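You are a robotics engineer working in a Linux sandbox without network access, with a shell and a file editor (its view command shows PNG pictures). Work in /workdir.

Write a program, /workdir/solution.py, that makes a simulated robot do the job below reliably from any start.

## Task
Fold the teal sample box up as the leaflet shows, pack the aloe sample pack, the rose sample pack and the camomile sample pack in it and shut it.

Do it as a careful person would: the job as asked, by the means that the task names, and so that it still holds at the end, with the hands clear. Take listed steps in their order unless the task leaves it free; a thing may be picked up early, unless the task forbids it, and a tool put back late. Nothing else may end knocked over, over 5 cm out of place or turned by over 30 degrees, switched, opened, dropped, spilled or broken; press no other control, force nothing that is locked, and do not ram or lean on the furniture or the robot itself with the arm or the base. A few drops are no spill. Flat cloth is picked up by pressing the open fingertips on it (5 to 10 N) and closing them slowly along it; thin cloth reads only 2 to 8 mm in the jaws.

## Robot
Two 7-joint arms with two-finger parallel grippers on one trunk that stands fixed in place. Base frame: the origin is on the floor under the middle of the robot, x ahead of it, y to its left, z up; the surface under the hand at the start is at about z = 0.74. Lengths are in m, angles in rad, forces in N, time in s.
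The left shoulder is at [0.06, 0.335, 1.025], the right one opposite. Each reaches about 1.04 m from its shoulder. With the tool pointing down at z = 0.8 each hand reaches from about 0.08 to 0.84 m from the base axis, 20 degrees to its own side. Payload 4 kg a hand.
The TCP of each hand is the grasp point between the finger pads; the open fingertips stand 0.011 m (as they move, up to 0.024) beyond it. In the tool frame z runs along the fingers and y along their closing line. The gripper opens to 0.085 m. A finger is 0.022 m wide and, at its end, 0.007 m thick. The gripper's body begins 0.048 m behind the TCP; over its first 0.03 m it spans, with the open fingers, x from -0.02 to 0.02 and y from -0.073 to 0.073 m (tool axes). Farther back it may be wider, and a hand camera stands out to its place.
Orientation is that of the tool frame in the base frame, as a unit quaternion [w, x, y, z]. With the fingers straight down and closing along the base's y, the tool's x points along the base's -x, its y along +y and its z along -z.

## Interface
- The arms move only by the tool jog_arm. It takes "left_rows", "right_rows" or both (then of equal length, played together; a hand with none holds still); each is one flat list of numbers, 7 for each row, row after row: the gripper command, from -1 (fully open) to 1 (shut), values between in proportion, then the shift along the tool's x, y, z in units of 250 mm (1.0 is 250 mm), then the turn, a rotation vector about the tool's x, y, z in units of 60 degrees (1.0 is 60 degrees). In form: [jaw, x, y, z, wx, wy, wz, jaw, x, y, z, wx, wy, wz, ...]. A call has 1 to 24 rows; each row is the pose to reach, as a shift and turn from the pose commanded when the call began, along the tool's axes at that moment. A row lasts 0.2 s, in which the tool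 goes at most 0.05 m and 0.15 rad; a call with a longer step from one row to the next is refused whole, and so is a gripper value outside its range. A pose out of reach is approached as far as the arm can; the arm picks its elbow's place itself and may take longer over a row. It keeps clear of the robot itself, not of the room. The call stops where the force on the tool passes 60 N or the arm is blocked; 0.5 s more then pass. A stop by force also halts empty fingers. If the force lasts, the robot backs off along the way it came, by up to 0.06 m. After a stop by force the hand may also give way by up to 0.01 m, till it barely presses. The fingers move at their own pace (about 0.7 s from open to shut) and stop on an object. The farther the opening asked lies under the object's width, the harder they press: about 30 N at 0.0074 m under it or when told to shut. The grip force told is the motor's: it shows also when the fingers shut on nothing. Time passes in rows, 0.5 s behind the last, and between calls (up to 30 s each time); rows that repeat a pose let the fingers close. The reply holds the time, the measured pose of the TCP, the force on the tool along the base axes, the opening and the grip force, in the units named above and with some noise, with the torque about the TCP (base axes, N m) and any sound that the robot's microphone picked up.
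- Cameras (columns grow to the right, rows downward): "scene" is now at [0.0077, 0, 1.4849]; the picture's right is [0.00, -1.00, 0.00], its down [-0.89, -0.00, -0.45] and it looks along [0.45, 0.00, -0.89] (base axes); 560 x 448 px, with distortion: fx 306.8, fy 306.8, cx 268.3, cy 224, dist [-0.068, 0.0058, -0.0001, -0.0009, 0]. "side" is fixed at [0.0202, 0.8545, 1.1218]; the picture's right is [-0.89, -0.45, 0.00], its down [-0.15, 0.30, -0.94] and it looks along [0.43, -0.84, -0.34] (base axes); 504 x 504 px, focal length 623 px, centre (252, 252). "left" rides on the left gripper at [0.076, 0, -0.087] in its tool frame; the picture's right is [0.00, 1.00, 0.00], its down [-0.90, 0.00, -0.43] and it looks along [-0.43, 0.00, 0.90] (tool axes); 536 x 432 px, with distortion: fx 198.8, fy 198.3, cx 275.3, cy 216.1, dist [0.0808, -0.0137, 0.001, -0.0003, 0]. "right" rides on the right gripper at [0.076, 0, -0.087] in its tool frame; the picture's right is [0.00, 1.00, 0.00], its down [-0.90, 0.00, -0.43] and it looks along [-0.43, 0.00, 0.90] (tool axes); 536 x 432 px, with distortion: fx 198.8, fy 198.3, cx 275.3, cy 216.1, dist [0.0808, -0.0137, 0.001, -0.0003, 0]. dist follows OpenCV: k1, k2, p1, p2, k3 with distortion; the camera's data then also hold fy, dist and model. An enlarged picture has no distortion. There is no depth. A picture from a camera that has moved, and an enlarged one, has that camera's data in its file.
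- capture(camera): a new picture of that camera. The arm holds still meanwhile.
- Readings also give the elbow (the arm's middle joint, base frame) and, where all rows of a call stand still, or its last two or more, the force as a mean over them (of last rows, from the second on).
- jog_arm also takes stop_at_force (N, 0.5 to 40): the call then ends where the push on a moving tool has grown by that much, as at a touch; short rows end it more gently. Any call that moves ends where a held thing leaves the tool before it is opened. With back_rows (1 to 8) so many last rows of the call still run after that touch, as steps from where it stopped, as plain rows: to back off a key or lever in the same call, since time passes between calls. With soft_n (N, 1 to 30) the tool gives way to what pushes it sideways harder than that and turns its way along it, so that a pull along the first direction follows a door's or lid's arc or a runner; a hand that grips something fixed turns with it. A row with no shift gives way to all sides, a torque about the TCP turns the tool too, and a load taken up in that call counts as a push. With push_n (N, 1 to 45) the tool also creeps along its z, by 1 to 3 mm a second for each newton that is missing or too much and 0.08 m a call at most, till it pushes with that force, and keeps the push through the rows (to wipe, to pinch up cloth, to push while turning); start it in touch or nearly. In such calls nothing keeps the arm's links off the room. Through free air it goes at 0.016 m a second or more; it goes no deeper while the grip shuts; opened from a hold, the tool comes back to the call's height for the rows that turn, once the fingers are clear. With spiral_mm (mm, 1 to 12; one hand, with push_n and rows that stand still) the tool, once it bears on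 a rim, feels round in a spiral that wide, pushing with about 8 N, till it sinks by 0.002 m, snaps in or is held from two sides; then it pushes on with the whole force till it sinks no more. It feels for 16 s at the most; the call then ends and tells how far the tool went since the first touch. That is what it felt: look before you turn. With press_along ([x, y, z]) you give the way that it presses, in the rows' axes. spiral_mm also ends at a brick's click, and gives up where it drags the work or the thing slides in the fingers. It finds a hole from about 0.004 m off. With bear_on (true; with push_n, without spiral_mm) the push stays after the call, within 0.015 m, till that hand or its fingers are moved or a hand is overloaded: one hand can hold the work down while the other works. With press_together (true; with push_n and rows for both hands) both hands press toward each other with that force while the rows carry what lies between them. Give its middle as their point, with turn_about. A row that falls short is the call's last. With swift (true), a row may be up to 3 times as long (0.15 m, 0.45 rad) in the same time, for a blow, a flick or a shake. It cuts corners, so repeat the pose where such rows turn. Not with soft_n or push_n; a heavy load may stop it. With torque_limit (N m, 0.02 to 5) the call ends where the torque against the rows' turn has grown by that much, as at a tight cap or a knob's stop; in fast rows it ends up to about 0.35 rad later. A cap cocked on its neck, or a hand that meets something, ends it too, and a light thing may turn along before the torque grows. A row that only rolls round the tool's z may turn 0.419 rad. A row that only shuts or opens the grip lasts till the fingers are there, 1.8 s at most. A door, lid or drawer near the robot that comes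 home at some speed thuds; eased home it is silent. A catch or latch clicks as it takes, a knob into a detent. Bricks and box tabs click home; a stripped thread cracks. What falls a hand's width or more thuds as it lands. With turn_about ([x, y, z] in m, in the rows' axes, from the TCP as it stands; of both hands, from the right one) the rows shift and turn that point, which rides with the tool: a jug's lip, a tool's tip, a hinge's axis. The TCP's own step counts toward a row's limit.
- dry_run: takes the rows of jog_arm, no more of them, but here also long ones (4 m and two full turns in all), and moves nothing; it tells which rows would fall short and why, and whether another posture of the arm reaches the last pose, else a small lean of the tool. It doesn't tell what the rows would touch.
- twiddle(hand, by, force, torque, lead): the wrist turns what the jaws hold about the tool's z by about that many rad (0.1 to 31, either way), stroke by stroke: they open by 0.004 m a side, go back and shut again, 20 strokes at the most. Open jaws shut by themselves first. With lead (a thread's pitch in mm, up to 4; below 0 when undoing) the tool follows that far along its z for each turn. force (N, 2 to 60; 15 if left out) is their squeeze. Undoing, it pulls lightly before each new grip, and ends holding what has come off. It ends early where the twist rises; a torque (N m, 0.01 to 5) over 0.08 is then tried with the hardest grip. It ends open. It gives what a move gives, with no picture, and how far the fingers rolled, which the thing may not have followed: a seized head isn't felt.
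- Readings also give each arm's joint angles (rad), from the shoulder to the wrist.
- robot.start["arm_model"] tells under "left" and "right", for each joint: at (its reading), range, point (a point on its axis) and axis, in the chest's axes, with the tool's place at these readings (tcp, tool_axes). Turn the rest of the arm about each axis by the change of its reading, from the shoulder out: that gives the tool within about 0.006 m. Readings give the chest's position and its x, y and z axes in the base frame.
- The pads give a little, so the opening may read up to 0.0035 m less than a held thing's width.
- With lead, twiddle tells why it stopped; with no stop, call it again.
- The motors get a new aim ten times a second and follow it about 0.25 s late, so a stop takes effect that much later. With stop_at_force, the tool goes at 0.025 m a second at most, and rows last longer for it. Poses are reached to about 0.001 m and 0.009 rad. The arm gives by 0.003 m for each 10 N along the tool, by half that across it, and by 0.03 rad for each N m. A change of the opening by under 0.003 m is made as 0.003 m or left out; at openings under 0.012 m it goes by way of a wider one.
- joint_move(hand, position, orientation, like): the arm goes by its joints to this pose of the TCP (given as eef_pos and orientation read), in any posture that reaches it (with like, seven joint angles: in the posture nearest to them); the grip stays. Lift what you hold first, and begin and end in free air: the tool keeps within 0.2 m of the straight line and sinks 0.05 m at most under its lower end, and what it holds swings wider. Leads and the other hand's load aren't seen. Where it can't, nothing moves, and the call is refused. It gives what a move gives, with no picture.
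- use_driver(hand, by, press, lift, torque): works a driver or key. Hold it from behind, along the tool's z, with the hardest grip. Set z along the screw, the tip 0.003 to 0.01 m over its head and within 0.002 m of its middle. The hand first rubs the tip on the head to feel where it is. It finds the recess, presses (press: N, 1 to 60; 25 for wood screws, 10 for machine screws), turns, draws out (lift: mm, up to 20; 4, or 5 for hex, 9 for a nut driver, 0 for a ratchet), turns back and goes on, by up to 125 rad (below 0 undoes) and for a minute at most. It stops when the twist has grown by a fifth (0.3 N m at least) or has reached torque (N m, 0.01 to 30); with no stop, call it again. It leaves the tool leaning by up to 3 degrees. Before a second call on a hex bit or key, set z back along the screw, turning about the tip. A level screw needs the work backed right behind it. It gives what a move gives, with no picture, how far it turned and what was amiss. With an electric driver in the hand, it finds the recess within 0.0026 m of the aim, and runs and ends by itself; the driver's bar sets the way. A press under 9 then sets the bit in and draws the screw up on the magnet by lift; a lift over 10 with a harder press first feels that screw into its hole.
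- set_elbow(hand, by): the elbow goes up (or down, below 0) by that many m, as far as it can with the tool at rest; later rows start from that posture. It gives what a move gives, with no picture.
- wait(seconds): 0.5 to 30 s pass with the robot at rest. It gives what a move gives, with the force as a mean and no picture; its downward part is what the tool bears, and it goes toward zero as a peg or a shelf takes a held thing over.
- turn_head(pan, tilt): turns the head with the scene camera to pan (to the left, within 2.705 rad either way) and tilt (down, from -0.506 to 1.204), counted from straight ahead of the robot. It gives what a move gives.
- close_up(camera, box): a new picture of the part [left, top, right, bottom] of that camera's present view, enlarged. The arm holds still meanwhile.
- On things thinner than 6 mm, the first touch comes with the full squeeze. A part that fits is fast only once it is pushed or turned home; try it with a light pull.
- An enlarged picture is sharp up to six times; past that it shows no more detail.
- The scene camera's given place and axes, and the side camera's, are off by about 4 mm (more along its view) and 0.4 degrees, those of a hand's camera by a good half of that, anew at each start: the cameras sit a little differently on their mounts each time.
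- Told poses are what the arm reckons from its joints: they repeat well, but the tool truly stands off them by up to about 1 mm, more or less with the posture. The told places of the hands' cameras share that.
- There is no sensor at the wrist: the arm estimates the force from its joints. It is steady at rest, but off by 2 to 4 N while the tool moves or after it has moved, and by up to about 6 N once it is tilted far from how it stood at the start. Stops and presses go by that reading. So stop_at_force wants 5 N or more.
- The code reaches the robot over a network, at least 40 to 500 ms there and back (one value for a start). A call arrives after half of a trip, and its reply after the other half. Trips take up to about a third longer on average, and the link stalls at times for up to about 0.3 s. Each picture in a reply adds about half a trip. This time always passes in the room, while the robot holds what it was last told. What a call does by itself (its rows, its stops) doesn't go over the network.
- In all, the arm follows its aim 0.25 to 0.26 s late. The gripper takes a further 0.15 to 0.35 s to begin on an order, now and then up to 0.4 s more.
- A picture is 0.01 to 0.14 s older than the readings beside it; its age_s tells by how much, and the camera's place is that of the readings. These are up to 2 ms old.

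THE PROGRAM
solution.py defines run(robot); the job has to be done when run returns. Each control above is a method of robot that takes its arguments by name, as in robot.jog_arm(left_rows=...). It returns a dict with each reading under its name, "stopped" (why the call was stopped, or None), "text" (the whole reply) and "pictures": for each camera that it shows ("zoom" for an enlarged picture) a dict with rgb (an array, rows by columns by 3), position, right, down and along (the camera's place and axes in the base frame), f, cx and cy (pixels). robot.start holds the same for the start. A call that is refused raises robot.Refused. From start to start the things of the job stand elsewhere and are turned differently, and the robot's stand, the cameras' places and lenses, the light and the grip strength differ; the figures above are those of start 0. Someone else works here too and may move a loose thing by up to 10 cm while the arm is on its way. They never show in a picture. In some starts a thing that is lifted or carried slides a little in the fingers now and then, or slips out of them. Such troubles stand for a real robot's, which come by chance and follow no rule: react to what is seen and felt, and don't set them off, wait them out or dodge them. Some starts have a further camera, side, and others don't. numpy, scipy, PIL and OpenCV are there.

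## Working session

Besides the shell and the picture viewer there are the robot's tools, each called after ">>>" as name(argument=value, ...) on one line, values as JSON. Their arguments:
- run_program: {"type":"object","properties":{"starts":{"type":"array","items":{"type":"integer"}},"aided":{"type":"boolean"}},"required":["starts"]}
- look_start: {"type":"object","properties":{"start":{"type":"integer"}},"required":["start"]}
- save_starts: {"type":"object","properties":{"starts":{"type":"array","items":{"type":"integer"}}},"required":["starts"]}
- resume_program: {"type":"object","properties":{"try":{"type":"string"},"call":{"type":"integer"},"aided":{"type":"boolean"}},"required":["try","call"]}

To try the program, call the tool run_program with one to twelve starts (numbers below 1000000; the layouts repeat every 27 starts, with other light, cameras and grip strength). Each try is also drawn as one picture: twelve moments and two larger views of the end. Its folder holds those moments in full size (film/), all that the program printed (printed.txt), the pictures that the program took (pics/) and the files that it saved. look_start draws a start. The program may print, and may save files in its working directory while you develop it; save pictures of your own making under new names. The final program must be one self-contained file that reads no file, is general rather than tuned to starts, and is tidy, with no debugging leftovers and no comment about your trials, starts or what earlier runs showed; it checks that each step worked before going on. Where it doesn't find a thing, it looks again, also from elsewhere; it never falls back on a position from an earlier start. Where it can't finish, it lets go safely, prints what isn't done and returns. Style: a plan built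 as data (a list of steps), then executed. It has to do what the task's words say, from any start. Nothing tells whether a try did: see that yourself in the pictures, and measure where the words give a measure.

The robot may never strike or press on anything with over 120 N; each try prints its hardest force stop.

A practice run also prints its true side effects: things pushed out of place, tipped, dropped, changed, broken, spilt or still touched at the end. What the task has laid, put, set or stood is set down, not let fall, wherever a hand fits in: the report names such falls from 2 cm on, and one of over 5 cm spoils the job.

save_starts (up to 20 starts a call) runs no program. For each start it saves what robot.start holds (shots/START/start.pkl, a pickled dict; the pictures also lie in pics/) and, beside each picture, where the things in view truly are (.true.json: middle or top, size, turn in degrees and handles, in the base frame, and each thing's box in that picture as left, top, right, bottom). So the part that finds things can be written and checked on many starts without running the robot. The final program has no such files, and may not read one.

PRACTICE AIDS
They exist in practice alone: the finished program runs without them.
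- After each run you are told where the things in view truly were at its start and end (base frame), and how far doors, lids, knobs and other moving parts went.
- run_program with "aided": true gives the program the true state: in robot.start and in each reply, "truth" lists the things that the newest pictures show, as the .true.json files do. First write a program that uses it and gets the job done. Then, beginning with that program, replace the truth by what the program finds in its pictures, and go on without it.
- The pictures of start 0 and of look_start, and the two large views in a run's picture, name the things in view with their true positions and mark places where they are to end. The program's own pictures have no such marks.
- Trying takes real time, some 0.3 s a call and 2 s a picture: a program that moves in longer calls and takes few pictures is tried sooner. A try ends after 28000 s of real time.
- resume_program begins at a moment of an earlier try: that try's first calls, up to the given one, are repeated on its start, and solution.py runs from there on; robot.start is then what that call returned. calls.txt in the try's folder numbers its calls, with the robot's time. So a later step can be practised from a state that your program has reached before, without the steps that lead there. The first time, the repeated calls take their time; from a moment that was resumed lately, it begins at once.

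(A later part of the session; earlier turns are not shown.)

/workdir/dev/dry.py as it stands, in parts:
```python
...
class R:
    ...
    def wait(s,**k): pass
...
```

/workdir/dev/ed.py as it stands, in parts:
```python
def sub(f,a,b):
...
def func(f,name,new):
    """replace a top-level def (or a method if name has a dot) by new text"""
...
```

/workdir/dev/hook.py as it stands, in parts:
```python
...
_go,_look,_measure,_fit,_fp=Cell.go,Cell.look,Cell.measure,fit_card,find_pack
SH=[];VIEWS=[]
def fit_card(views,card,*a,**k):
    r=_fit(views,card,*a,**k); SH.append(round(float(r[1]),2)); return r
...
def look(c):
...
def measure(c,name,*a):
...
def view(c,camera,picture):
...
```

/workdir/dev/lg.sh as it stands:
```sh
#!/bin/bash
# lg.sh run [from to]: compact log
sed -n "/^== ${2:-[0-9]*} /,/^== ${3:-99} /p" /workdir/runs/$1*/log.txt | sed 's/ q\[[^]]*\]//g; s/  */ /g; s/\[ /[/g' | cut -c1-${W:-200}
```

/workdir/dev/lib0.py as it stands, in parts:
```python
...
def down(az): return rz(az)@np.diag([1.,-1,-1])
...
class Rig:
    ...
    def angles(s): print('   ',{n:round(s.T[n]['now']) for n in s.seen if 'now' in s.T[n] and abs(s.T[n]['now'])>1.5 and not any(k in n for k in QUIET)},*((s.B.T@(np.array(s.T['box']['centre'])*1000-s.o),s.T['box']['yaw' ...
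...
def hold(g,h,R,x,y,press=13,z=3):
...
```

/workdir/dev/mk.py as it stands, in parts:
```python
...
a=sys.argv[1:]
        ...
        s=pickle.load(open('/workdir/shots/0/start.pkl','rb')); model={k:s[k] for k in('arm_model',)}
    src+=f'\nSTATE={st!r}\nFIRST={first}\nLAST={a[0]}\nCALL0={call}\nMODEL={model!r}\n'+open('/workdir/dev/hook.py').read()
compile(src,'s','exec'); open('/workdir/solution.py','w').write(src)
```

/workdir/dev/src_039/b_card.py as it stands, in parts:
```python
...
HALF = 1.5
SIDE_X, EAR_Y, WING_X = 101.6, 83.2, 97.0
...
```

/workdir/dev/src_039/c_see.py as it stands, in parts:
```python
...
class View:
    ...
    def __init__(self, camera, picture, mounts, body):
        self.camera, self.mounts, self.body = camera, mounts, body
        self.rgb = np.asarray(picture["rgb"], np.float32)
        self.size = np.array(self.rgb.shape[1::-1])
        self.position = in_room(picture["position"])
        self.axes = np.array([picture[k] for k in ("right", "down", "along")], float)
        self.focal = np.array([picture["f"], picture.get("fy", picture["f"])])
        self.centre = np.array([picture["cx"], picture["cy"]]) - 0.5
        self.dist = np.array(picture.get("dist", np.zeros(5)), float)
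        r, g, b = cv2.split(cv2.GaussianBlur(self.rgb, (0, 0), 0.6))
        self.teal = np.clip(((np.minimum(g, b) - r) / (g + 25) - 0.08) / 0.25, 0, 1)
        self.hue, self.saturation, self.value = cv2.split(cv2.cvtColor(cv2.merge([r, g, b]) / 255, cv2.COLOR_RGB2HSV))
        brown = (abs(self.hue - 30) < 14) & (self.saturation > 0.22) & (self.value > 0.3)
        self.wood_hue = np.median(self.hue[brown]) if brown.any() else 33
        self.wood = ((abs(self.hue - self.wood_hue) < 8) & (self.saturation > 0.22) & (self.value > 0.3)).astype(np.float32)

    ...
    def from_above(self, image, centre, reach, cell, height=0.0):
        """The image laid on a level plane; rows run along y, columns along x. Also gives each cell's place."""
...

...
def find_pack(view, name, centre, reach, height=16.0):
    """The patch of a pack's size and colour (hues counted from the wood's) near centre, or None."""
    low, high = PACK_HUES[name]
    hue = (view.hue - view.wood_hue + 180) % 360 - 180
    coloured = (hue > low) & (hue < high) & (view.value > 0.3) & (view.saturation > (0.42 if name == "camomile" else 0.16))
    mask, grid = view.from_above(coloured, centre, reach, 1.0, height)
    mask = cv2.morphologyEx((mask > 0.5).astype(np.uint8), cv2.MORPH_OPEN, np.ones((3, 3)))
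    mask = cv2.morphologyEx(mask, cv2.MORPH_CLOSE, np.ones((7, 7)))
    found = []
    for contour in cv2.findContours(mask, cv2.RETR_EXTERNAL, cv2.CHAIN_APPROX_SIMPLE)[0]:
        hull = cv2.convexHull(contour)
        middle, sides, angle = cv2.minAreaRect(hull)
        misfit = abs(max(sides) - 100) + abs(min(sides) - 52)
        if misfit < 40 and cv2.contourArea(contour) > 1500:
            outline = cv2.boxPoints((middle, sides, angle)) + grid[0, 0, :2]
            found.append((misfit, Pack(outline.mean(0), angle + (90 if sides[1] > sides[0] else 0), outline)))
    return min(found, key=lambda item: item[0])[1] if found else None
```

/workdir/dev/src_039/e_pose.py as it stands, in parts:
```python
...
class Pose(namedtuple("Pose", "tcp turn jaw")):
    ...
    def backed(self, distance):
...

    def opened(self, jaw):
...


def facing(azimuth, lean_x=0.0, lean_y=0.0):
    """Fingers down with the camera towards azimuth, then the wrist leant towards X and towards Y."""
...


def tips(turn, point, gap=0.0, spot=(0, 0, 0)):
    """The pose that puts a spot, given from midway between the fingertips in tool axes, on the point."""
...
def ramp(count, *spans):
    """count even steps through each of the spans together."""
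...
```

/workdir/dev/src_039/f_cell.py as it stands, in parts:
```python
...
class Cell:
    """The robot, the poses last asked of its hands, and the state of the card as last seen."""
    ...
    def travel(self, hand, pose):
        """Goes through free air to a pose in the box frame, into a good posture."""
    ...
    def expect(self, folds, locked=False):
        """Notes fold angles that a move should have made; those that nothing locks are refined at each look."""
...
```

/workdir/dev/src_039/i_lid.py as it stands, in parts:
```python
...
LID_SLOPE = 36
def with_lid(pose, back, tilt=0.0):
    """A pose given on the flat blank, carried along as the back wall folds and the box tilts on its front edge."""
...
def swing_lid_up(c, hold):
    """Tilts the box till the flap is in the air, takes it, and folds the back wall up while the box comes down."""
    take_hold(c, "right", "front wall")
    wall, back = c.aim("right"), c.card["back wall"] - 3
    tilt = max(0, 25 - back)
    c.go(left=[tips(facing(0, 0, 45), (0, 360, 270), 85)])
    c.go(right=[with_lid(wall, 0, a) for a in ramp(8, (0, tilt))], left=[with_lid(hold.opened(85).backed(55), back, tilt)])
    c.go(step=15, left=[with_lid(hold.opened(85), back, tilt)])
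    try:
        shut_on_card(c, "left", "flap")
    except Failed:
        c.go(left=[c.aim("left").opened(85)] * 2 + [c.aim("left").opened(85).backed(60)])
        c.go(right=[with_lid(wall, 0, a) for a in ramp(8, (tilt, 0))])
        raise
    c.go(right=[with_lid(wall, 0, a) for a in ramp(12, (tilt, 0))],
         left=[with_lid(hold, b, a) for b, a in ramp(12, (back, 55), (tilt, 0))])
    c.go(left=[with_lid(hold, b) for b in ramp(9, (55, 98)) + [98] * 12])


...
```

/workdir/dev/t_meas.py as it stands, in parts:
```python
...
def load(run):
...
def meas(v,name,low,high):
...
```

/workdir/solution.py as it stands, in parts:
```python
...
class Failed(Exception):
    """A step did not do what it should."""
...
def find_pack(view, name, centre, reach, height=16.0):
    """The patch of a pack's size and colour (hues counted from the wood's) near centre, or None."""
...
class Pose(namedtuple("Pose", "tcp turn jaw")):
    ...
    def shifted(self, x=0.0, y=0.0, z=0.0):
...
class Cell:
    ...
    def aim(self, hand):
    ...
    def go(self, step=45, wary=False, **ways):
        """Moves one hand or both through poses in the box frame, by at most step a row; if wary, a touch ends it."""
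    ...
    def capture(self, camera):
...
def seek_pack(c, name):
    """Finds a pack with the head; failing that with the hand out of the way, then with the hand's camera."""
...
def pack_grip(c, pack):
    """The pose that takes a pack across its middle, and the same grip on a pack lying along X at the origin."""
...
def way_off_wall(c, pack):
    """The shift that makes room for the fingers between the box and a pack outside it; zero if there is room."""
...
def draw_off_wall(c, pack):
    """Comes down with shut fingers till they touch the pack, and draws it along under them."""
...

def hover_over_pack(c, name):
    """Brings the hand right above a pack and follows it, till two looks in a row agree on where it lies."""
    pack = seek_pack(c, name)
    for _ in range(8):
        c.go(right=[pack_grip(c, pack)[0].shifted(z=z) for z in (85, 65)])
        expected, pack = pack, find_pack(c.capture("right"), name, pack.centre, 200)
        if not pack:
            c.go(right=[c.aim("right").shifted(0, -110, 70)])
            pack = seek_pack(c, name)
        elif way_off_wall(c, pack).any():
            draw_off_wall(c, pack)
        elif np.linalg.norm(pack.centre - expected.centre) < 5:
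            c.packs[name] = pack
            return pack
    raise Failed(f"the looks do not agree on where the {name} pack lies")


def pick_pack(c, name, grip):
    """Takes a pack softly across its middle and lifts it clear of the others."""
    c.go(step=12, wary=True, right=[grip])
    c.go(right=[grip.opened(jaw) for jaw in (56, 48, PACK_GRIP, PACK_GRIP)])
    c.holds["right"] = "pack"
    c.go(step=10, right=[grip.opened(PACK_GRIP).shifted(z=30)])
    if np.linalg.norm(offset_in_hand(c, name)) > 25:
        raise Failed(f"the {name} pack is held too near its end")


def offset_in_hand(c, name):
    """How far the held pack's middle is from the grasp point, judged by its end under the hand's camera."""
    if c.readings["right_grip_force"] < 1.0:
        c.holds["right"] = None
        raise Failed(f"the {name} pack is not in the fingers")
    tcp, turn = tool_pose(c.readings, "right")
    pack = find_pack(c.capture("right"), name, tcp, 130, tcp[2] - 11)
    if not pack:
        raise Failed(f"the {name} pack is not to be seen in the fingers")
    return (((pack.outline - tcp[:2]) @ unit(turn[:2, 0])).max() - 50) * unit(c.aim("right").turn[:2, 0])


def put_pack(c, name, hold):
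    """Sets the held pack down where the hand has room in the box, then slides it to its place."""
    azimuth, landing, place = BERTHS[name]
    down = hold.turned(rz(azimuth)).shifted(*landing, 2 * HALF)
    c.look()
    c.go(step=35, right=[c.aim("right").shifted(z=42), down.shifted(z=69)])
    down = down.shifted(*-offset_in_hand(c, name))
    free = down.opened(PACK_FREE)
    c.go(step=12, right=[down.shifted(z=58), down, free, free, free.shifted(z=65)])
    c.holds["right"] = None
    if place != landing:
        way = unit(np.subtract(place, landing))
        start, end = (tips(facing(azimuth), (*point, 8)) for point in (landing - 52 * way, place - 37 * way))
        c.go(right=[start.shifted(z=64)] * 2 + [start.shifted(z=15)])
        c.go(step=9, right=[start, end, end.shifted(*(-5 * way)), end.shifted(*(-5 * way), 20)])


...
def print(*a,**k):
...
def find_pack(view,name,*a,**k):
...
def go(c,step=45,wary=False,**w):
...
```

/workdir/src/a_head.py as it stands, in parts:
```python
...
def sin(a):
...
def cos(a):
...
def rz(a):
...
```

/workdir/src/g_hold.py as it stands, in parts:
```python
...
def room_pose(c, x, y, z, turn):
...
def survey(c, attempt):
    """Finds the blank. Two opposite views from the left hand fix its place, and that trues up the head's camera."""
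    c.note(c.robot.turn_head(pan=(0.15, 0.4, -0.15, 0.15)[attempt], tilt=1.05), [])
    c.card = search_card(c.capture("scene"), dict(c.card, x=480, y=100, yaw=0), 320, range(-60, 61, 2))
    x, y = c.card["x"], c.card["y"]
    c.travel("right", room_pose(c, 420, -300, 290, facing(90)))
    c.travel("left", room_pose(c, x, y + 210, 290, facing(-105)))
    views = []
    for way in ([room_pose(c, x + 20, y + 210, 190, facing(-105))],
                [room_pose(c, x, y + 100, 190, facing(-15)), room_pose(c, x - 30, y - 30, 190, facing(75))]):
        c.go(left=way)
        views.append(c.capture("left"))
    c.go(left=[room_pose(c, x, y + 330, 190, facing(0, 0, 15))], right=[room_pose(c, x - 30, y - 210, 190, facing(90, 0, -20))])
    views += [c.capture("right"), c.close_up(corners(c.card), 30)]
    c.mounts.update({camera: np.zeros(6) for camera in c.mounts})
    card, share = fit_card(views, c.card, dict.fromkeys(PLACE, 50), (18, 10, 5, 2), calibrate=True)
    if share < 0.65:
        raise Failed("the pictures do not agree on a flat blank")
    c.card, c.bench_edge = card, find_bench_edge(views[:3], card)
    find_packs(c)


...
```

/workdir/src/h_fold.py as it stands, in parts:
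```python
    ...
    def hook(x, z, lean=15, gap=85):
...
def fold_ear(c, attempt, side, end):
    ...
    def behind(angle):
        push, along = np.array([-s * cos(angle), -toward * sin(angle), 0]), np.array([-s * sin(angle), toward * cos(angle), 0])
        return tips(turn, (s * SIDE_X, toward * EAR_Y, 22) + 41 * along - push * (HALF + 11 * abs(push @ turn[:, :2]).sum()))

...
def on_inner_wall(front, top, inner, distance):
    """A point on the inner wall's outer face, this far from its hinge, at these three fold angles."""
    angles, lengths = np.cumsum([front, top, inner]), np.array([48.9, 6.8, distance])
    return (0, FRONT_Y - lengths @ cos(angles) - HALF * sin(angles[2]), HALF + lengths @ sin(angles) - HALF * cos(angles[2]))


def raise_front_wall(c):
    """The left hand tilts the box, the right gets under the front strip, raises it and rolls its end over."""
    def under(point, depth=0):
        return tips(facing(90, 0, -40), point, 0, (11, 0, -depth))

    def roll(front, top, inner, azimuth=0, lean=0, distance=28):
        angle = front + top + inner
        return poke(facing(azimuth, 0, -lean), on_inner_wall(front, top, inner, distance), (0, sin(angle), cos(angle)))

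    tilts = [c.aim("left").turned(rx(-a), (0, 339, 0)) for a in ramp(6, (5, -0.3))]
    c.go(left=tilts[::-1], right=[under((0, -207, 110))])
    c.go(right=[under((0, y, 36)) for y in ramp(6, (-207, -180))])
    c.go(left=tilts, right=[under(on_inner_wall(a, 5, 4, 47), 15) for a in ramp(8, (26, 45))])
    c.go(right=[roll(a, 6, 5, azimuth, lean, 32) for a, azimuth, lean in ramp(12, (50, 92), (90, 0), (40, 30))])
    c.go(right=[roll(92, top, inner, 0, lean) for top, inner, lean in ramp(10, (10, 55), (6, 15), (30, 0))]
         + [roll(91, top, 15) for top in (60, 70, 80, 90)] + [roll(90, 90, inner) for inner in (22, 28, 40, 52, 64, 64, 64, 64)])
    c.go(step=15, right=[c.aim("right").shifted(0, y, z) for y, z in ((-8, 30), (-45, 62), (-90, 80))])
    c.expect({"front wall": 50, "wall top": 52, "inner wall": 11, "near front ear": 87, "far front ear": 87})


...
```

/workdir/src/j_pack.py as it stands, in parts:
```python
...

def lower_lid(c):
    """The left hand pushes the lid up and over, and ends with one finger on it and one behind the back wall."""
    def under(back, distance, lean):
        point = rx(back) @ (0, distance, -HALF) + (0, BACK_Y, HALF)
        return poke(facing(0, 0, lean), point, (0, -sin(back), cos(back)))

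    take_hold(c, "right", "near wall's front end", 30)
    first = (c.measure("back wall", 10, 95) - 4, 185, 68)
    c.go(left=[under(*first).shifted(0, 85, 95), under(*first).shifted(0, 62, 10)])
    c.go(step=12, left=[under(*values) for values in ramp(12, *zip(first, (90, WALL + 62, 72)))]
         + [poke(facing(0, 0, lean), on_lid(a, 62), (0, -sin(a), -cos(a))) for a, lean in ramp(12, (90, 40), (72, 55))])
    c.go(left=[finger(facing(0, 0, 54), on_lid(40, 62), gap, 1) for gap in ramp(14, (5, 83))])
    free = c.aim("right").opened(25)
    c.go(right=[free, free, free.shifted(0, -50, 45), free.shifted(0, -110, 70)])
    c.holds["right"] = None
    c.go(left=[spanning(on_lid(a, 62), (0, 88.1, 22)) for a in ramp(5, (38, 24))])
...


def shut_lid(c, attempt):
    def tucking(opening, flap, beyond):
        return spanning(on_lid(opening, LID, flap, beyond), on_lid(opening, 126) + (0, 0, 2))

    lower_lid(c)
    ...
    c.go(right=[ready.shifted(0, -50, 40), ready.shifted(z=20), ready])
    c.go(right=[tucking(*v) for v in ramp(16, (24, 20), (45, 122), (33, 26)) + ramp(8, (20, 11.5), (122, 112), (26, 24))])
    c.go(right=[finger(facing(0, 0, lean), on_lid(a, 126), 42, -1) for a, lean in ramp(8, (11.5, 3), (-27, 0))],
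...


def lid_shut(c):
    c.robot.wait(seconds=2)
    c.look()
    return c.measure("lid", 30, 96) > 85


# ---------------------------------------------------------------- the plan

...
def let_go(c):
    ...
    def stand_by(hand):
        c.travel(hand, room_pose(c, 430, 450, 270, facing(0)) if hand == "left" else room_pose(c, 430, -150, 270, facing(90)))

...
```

```bash
cd /workdir; cat > /tmp/e.py <<'E'
import sys; sys.path.insert(0,'/workdir/dev')
from ed import *
sub('j','''    if np.linalg.norm(offset_in_hand(c, name)) > 25:
        raise Failed(f"the {name} pack is held too near its end")
''','''    if np.linalg.norm(offset_in_hand(c, name)) > 15:
        raise Failed(f"the {name} pack is held too far from its middle")
''')
sub('j','''    c.go(step=35, right=[c.aim("right").shifted(z=42), down.shifted(z=69)])
''','''    c.go(step=35, right=[c.aim("right").shifted(z=39)] + [down.shifted(z=z) for z in (66, 66, 50, 35, 25, 18)])
''')
sub('j','c.go(step=12, right=[down.shifted(z=58), down, free, free, free.shifted(z=65)])','c.go(step=12, right=[down.shifted(z=12), down, down, free, free, free.shifted(z=65)])')
E
python3 /tmp/e.py; python3 dev/mk.py final; awk 'length>120{print FILENAME": "FNR": "length}' src/*.py; python3 -m pyflakes solution.py 2>&1 | head; python3 - <<'E'
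import ast,collections,re
s=open('/workdir/solution.py').read(); t=ast.parse(s)
cnt=collections.Counter(re.findall(r'\w+',s))
for n in ast.walk(t):
    if isinstance(n,(ast.FunctionDef,ast.ClassDef)):
        uses=sum(1 for m in ast.walk(t) if (isinstance(m,ast.Name) and m.id==n.name) or (isinstance(m,ast.Attribute) and m.attr==n.name))
        if not uses and not n.name.startswith('__'): print('unused def',n.name)
    if isinstance(n,ast.FunctionDef):
        st={m.id for m in ast.walk(n) if isinstance(m,ast.Name) and isinstance(m.ctx,ast.Store)}|{a.arg for a in n.args.args}
        ld={m.id for m in ast.walk(n) if isinstance(m,ast.Name) and isinstance(m.ctx,ast.Load)}
        u=st-ld-{'_','attempt'}
        if u: print(n.name,u)
print([k for k,v in cnt.items() if k.isupper() and v==1])
at=collections.Counter(m.attr for m in ast.walk(t) if isinstance(m,ast.Attribute) and isinstance(m.ctx,ast.Load))
print({m.attr for m in ast.walk(t) if isinstance(m,ast.Attribute) and isinstance(m.ctx,ast.Store) and not at[m.attr]})
E
```

```text
src/c_see.py: 25: 124
src/c_see.py: 189: 123
src/g_hold.py: 107: 128
src/h_fold.py: 156: 127
src/h_fold.py: 157: 125
src/h_fold.py: 176: 125
src/h_fold.py: 194: 129
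src/i_lid.py: 19: 123
src/j_pack.py: 184: 122
src/j_pack.py: 239: 126
python3.13: No module named pyflakes
unused def run
unused def force
['COLOR_RGB2HSV', 'INTER_LINEAR', 'TM_CCORR', 'MORPH_OPEN', 'MORPH_CLOSE', 'RETR_EXTERNAL', 'CHAIN_APPROX_SIMPLE']
set()
```

```bash
cd /workdir && cat > /tmp/e.py <<'E'
import sys; sys.path.insert(0,'/workdir/dev')
from ed import *
func('f','Cell.force','')
sub('/workdir/dev/hook.py','SH=[];VIEWS=[]','SH=[];VIEWS=[]\nCell.force=lambda c,h: rz(-c.card["yaw"])@np.array(c.readings[h+"_ft_force"])')
sub('c','''        brown = (abs(self.hue - 30) < 14) & (self.saturation > 0.22) & (self.value > 0.3)
''','''        coloured = (self.saturation > 0.22) & (self.value > 0.3)
        brown = coloured & (abs(self.hue - 30) < 14)
''')
sub('c','((abs(self.hue - self.wood_hue) < 8) & (self.saturation > 0.22) & (self.value > 0.3)).astype','(coloured & (abs(self.hue - self.wood_hue) < 8)).astype')
sub('c','''    coloured = (hue > low) & (hue < high) & (view.value > 0.3) & (view.saturation > (0.42 if name == "camomile" else 0.16))
    mask, grid = view.from_above(coloured, centre''','''    coloured = (view.saturation > (0.42 if name == "camomile" else 0.16)) & (view.value > 0.3)
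    mask, grid = view.from_above(coloured & (hue > low) & (hue < high), centre''')
sub('g','facing(0, 0, 15))], right=[room_pose','facing(0, 0, 15))],\n         right=[room_pose')
sub('h','''        push, along = np.array([-s * cos(angle), -toward * sin(angle), 0]), np.array([-s * sin(angle), toward * cos(angle), 0])
        return tips(turn, (s * SIDE_X, toward * EAR_Y, 22) + 41 * along - push * (HALF + 11 * abs(push @ turn[:, :2]).sum()))''',
'''        point = (s * (SIDE_X - 41 * sin(angle)), toward * (EAR_Y + 41 * cos(angle)), 22)
        push = np.array([-s * cos(angle), -toward * sin(angle), 0])
        return tips(turn, point - push * (HALF + 11 * abs(push @ turn[:, :2]).sum()))''')
sub('h','HALF * sin(angles[2]), HALF + lengths','HALF * sin(angles[2]),\n            HALF + lengths')
sub('h','for top in (60, 70, 80, 90)] + [roll','for top in (60, 70, 80, 90)]\n         + [roll')
sub('i','for a in ramp(8, (0, tilt))], left=[with_lid(hold.opened(85).backed(55)','for a in ramp(8, (0, tilt))],\n         left=[with_lid(hold.opened(85).backed(55)')
sub('j','''    c.go(right=[tucking(*v) for v in ramp(16, (24, 20), (45, 122), (33, 26)) + ramp(8, (20, 11.5), (122, 112), (26, 24))])''',
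'''    c.go(right=[tucking(*values) for values in ramp(16, (24, 20), (45, 122), (33, 26))
                + ramp(8, (20, 11.5), (122, 112), (26, 24))])''')
sub('j','''        c.travel(hand, room_pose(c, 430, 450, 270, facing(0)) if hand == "left" else room_pose(c, 430, -150, 270, facing(90)))''',
'''        y, azimuth = (450, 0) if hand == "left" else (-150, 90)
        c.travel(hand, room_pose(c, 430, y, 270, facing(azimuth)))''')
sub('j','''def shut_lid(c, attempt):
''','''def shut_lid(c, attempt):
    """While the left hand keeps the lid low, the right turns the flap in behind the front wall and presses it home."""
''')
sub('j','''    lower_lid(c)
    ready''','''    if "lid" in c.springy:
        c.expect({"back wall": LID_SLOPE, "flap": 60})
        c.measure("lid", 0, 90)
    lower_lid(c)
    ready''')
func('j','lid_shut','''
def lid_shut(c):
    """The lid has to stay down by itself, with no flap showing before the front wall."""
    c.robot.wait(seconds=2)
    c.look()
    return c.measure("lid", 30, 96) > 85 and c.measure("flap", 10, 90) > 50
''')
E
python3 /tmp/e.py; awk 'length>120{print FILENAME": "FNR": "length}' src/*.py; cat > /tmp/s.py <<'E'
exec(open('/workdir/dev/t_meas.py').read().split("if __name__=='__main__':\n  for")[0])
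import os
for run in sorted(r for r in os.listdir('/workdir/runs') if r[:3] in('037','039')):
    L=load(run); v=L[max(L)]; l=meas(v,'lid',30,96); v['card']['lid']=l; print(run,round(v['card']['back wall']),l,meas(v,'flap',10,90),end=' | ')
E
python3 /tmp/s.py; cat > dev/x_abort.py <<'E'

# experiment: abort the first shutting after the flap was turned in
_go0,N=Cell.go,[0]
def go0(c,step=45,wary=False,**w):
    if len(w.get('right',[]))==24 and not N[0]:
        N[0]=1; _go0(c,step,right=w['right'][:16]); raise Failed('staged')
    return _go0(c,step,wary,**w)
Cell.go=go0
E
python3 dev/mk.py None 039_start299 20 dev/x_abort.py
```

```text
037_start1009 85 97.5 78.0 | 037_start108 85 97.5 90.0 | 037_start112 86 95.0 86.0 | 037_start133 85 94.0 70.0 | 037_start2047 85 97.5 78.0 | 037_start30011 85 95.0 87.0 | 039_start271 85 97.5 81.5 | 039_start299 85 97.0 80.5 | 039_start329 85 97.0 81.5 | 039_start358 85 97.5 74.5 | 039_start387 85 96.0 84.0 | 039_start416 85 95.0 85.5 | 039_start444 85 95.0 86.5 | 039_start472 85 94.5 69.0 | resume 039_start299 call 202
```

>>> resume_program(try="039_start299", call=202, aided=true)

```text
start 299: the program ran to its end; ended at 540 s after 70 calls; force stops 0; side effects: none; picture: runs/045_start299/film.png
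truly, at the start (base frame, m): teal sample box middle [0.5, 0.101, 0.741], turned 12.0 degrees; aloe sample pack middle [0.41, -0.193, 0.752], turned -70.0 degrees; teal sample box inside top [0.5, 0.103, 0.743], turned 12.0 degrees; rose sample pack middle [0.515, -0.187, 0.752], turned -98.0 degrees; camomile sample pack middle [0.652, -0.139, 0.752], turned -62.0 degrees; teal sample box back wall middle [0.477, 0.21, 0.741], turned to -0.0 degrees (shut 90.0, open 0.0); teal sample box right side middle [0.623, 0.128, 0.741], turned to 0.0 degrees (shut 90.0, open 0.0); teal sample box right back ear middle [0.6, 0.236, 0.741], turned to 0.0 degrees (shut 90.0, open 0.0); teal sample box left side middle [0.377, 0.075, 0.741], turned to 0.0 degrees (shut 90.0, open 0.0); teal sample box front wall middle [0.523, -0.008, 0.741], turned to -0.0 degrees (shut 90.0, open 0.0); teal sample box left back ear middle [0.354, 0.183, 0.741], turned to 0.0 degrees (shut 90.0, open 0.0); teal sample box lid middle [0.454, 0.314, 0.741], turned to 0.0 degrees (shut 90.0, open 0.0); teal sample box right lid wing middle [0.567, 0.341, 0.741], turned to 0.0 degrees (shut 90.0, open 0.0); teal sample box right front ear middle [0.647, 0.018, 0.741], turned to -0.0 degrees (shut 90.0, open 0.0); teal sample box wall top middle [0.529, -0.035, 0.741], turned to -0.0 degrees (shut 90.0, open 0.0); teal sample box inner wall middle [0.535, -0.062, 0.741], turned to -0.0 degrees (shut 90.0, open 0.0)
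truly, at the end (base frame, m): teal sample box middle [0.446, 0.133, 0.741], turned 1.0 degrees; aloe sample pack middle [0.419, 0.095, 0.754]; teal sample box inside top [0.446, 0.135, 0.743], turned 1.0 degrees; rose sample pack middle [0.419, 0.172, 0.754]; camomile sample pack middle [0.504, 0.135, 0.754]; teal sample box wall top middle [0.448, 0.05, 0.791], turned to 89.1 degrees (shut 90.0, open 0.0); teal sample box front wall middle [0.448, 0.046, 0.766], turned to 89.4 degrees (shut 90.0, open 0.0); teal sample box inner wall middle [0.448, 0.054, 0.767], turned to 90.1 degrees (shut 90.0, open 0.0); teal sample box lid flap middle [0.448, 0.058, 0.768], turned to 86.3 degrees (shut 90.0, open 0.0); teal sample box back wall middle [0.444, 0.221, 0.766], turned to 87.4 degrees (shut 90.0, open 0.0); teal sample box right front ear middle [0.52, 0.051, 0.766], turned to 89.6 degrees (shut 90.0, open 0.0); teal sample box left front ear middle [0.376, 0.048, 0.766], turned to 89.6 degrees (shut 90.0, open 0.0); teal sample box left back ear middle [0.37, 0.215, 0.766], turned to 89.4 degrees (shut 90.0, open 0.0); teal sample box right back ear middle [0.518, 0.218, 0.766], turned to 89.4 degrees (shut 90.0, open 0.0); teal sample box lid middle [0.446, 0.14, 0.789], turned to 93.3 degrees (shut 90.0, open 0.0); teal sample box right lid wing middle [0.544, 0.14, 0.77], turned to 88.1 degrees (shut 90.0, open 0.0)
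truly, parts that move: teal sample box back wall turns from 90 (shut) to 0 (open) degrees: -0 at the start, -0 to 90.6 on the way, 87.4 at the end; teal sample box right side turns from 90 (shut) to 0 (open) degrees: 0 at the start, 0 to 90 on the way, 90 at the end; teal sample box right back ear turns from 90 (shut) to 0 (open) degrees: 0 at the start, 0 to 93.2 on the way, 89.4 at the end; teal sample box left side turns from 90 (shut) to 0 (open) degrees: 0 at the start, 0 to 90.2 on the way, 90.2 at the end; teal sample box front wall turns from 90 (shut) to 0 (open) degrees: -0 at the start, -0 to 89.5 on the way, 89.4 at the end; teal sample box left back ear turns from 90 (shut) to 0 (open) degrees: 0 at the start, 0 to 93.6 on the way, 89.4 at the end; teal sample box lid turns from 90 (shut) to 0 (open) degrees: 0 at the start, -1 to 93.3 on the way, 93.3 at the end; teal sample box right lid wing turns from 90 (shut) to 0 (open) degrees: 0 at the start, 0 to 89.7 on the way, 88.1 at the end
Could not pack the rose sample pack: the rose pack is not in the fingers
Could not shut the lid: staged
done to 21
```

```bash
cd /workdir; dev/lg.sh 045_start299 20 21 | sed 's/ l \[.*| r/ r/; s/array//g' | grep -v "look" | cut -c1-100
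```

```text
== 20 pack the rose sample pack call 204 t 403
 pack rose scene (([513.5, -187.8]), 81, ([56.4, 97. ])) true [0.515, -0.187, 0.752] -98.0
 go#207 t406 r [63.4 -311.7 89.5] F[0 -1 2] g70.0/0
 pack rose right (([512.4, -182.9]), 82, ([51.8, 95.5])) true [0.509, -0.18, 0.752] -98.0
 go#209 t409 r [62.5 -307.1 24.8] F[1 -1 2] g70.0/0
 go#210 t411 r [62.5 -307.1 24.8] F[1 -1 2] g44.0/0
 go#211 t412 r [62.7 -307.2 55.2] F[1 -1 -1] g44.0/0
!! Could not pack the rose sample pack: the rose pack is not in the fingers
 go#212 t414 r [62.7 -307. 54.8] F[1 0 -1] g44.0/0
 go#213 t417 r [62.8 -307.3 200. ] F[1 2 0] g62.0/0
 pack rose scene (([457.6, -119. ]), 84, ([55.8, 97.5])) true [0.459, -0.12, 0.751] None
 go#218 t425 r [10.1 -241.5 90.1] F[0 2 1] g70.0/0
 pack rose right (([459.7, -117.3]), 84, ([51.6, 96.2])) true [0.459, -0.12, 0.751] None
 go#220 t428 r [11.8 -239.4 24.6] F[0 0 0] g70.0/0
 go#221 t430 r [12.3 -239.4 25.1] F[0 0 0] g45.5/2
 go#222 t432 r [12.6 -239.8 54.6] F[0 1 -3] g45.5/3
 pack rose right (([460.7, -117.6]), 85, ([50.7, 95.2])) true [0.46, -0.12, 0.78] None
 go#225 t436 r [-27.8 38.4 45.4] F[0 0 1] g45.1/3
 pack rose right (([410.4, 158.8]), 180, ([95., 52.])) true [0.41, 0.16, 0.77] None
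 go#227 t440 r [-25.3 38.1 92.8] F[-1 0 0] g60.5/0
 go#228 t442 r [-0.2 -220.1 148.6] F[0 1 1] g60.5/0
 pack rose scene (([413.9, 159.5]), 1, ([50.3, 103.5])) true [0.413, 0.16, 0.754] None
== 21 shut the lid call 230 t 442
```

```bash
cd /workdir && cat > /tmp/e.py <<'E'
import sys; sys.path.insert(0,'/workdir/dev')
from ed import *
func('j','hover_over_pack','''
def hover_over_pack(c, name):
    """Brings the hand above a pack and follows it, till a high look and a lower one find it where it was."""
    pack, agreed = seek_pack(c, name), 0
    for _ in range(10):
        above = pack_grip(c, pack)[0].shifted(z=55 if agreed else 75)
        c.go(right=[above.shifted(z=10), above])
        expected, pack = pack, find_pack(c.capture("right"), name, pack.centre, 200)
        agreed = agreed + 1 if pack and np.linalg.norm(pack.centre - expected.centre) < 6 else 0
        if not pack:
            c.go(right=[above.shifted(0, -110, 60)])
            pack = seek_pack(c, name)
        elif way_off_wall(c, pack).any():
            draw_off_wall(c, pack)
        elif agreed > 1:
            c.packs[name] = pack
            return pack
    raise Failed(f"the looks do not agree on where the {name} pack lies")
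''')
sub('j','.max() - 50) *','.max() - 48) *')
E
python3 /tmp/e.py; python3 dev/mk.py final; wc -l solution.py; grep -n "truth\|open(\|imwrite\|pickle" solution.py; python3 -c "print([s%27 for s in (501,529,557,585,613,642,671,701)])"
```

```text
1442 solution.py
[15, 16, 17, 18, 19, 21, 23, 26]
```

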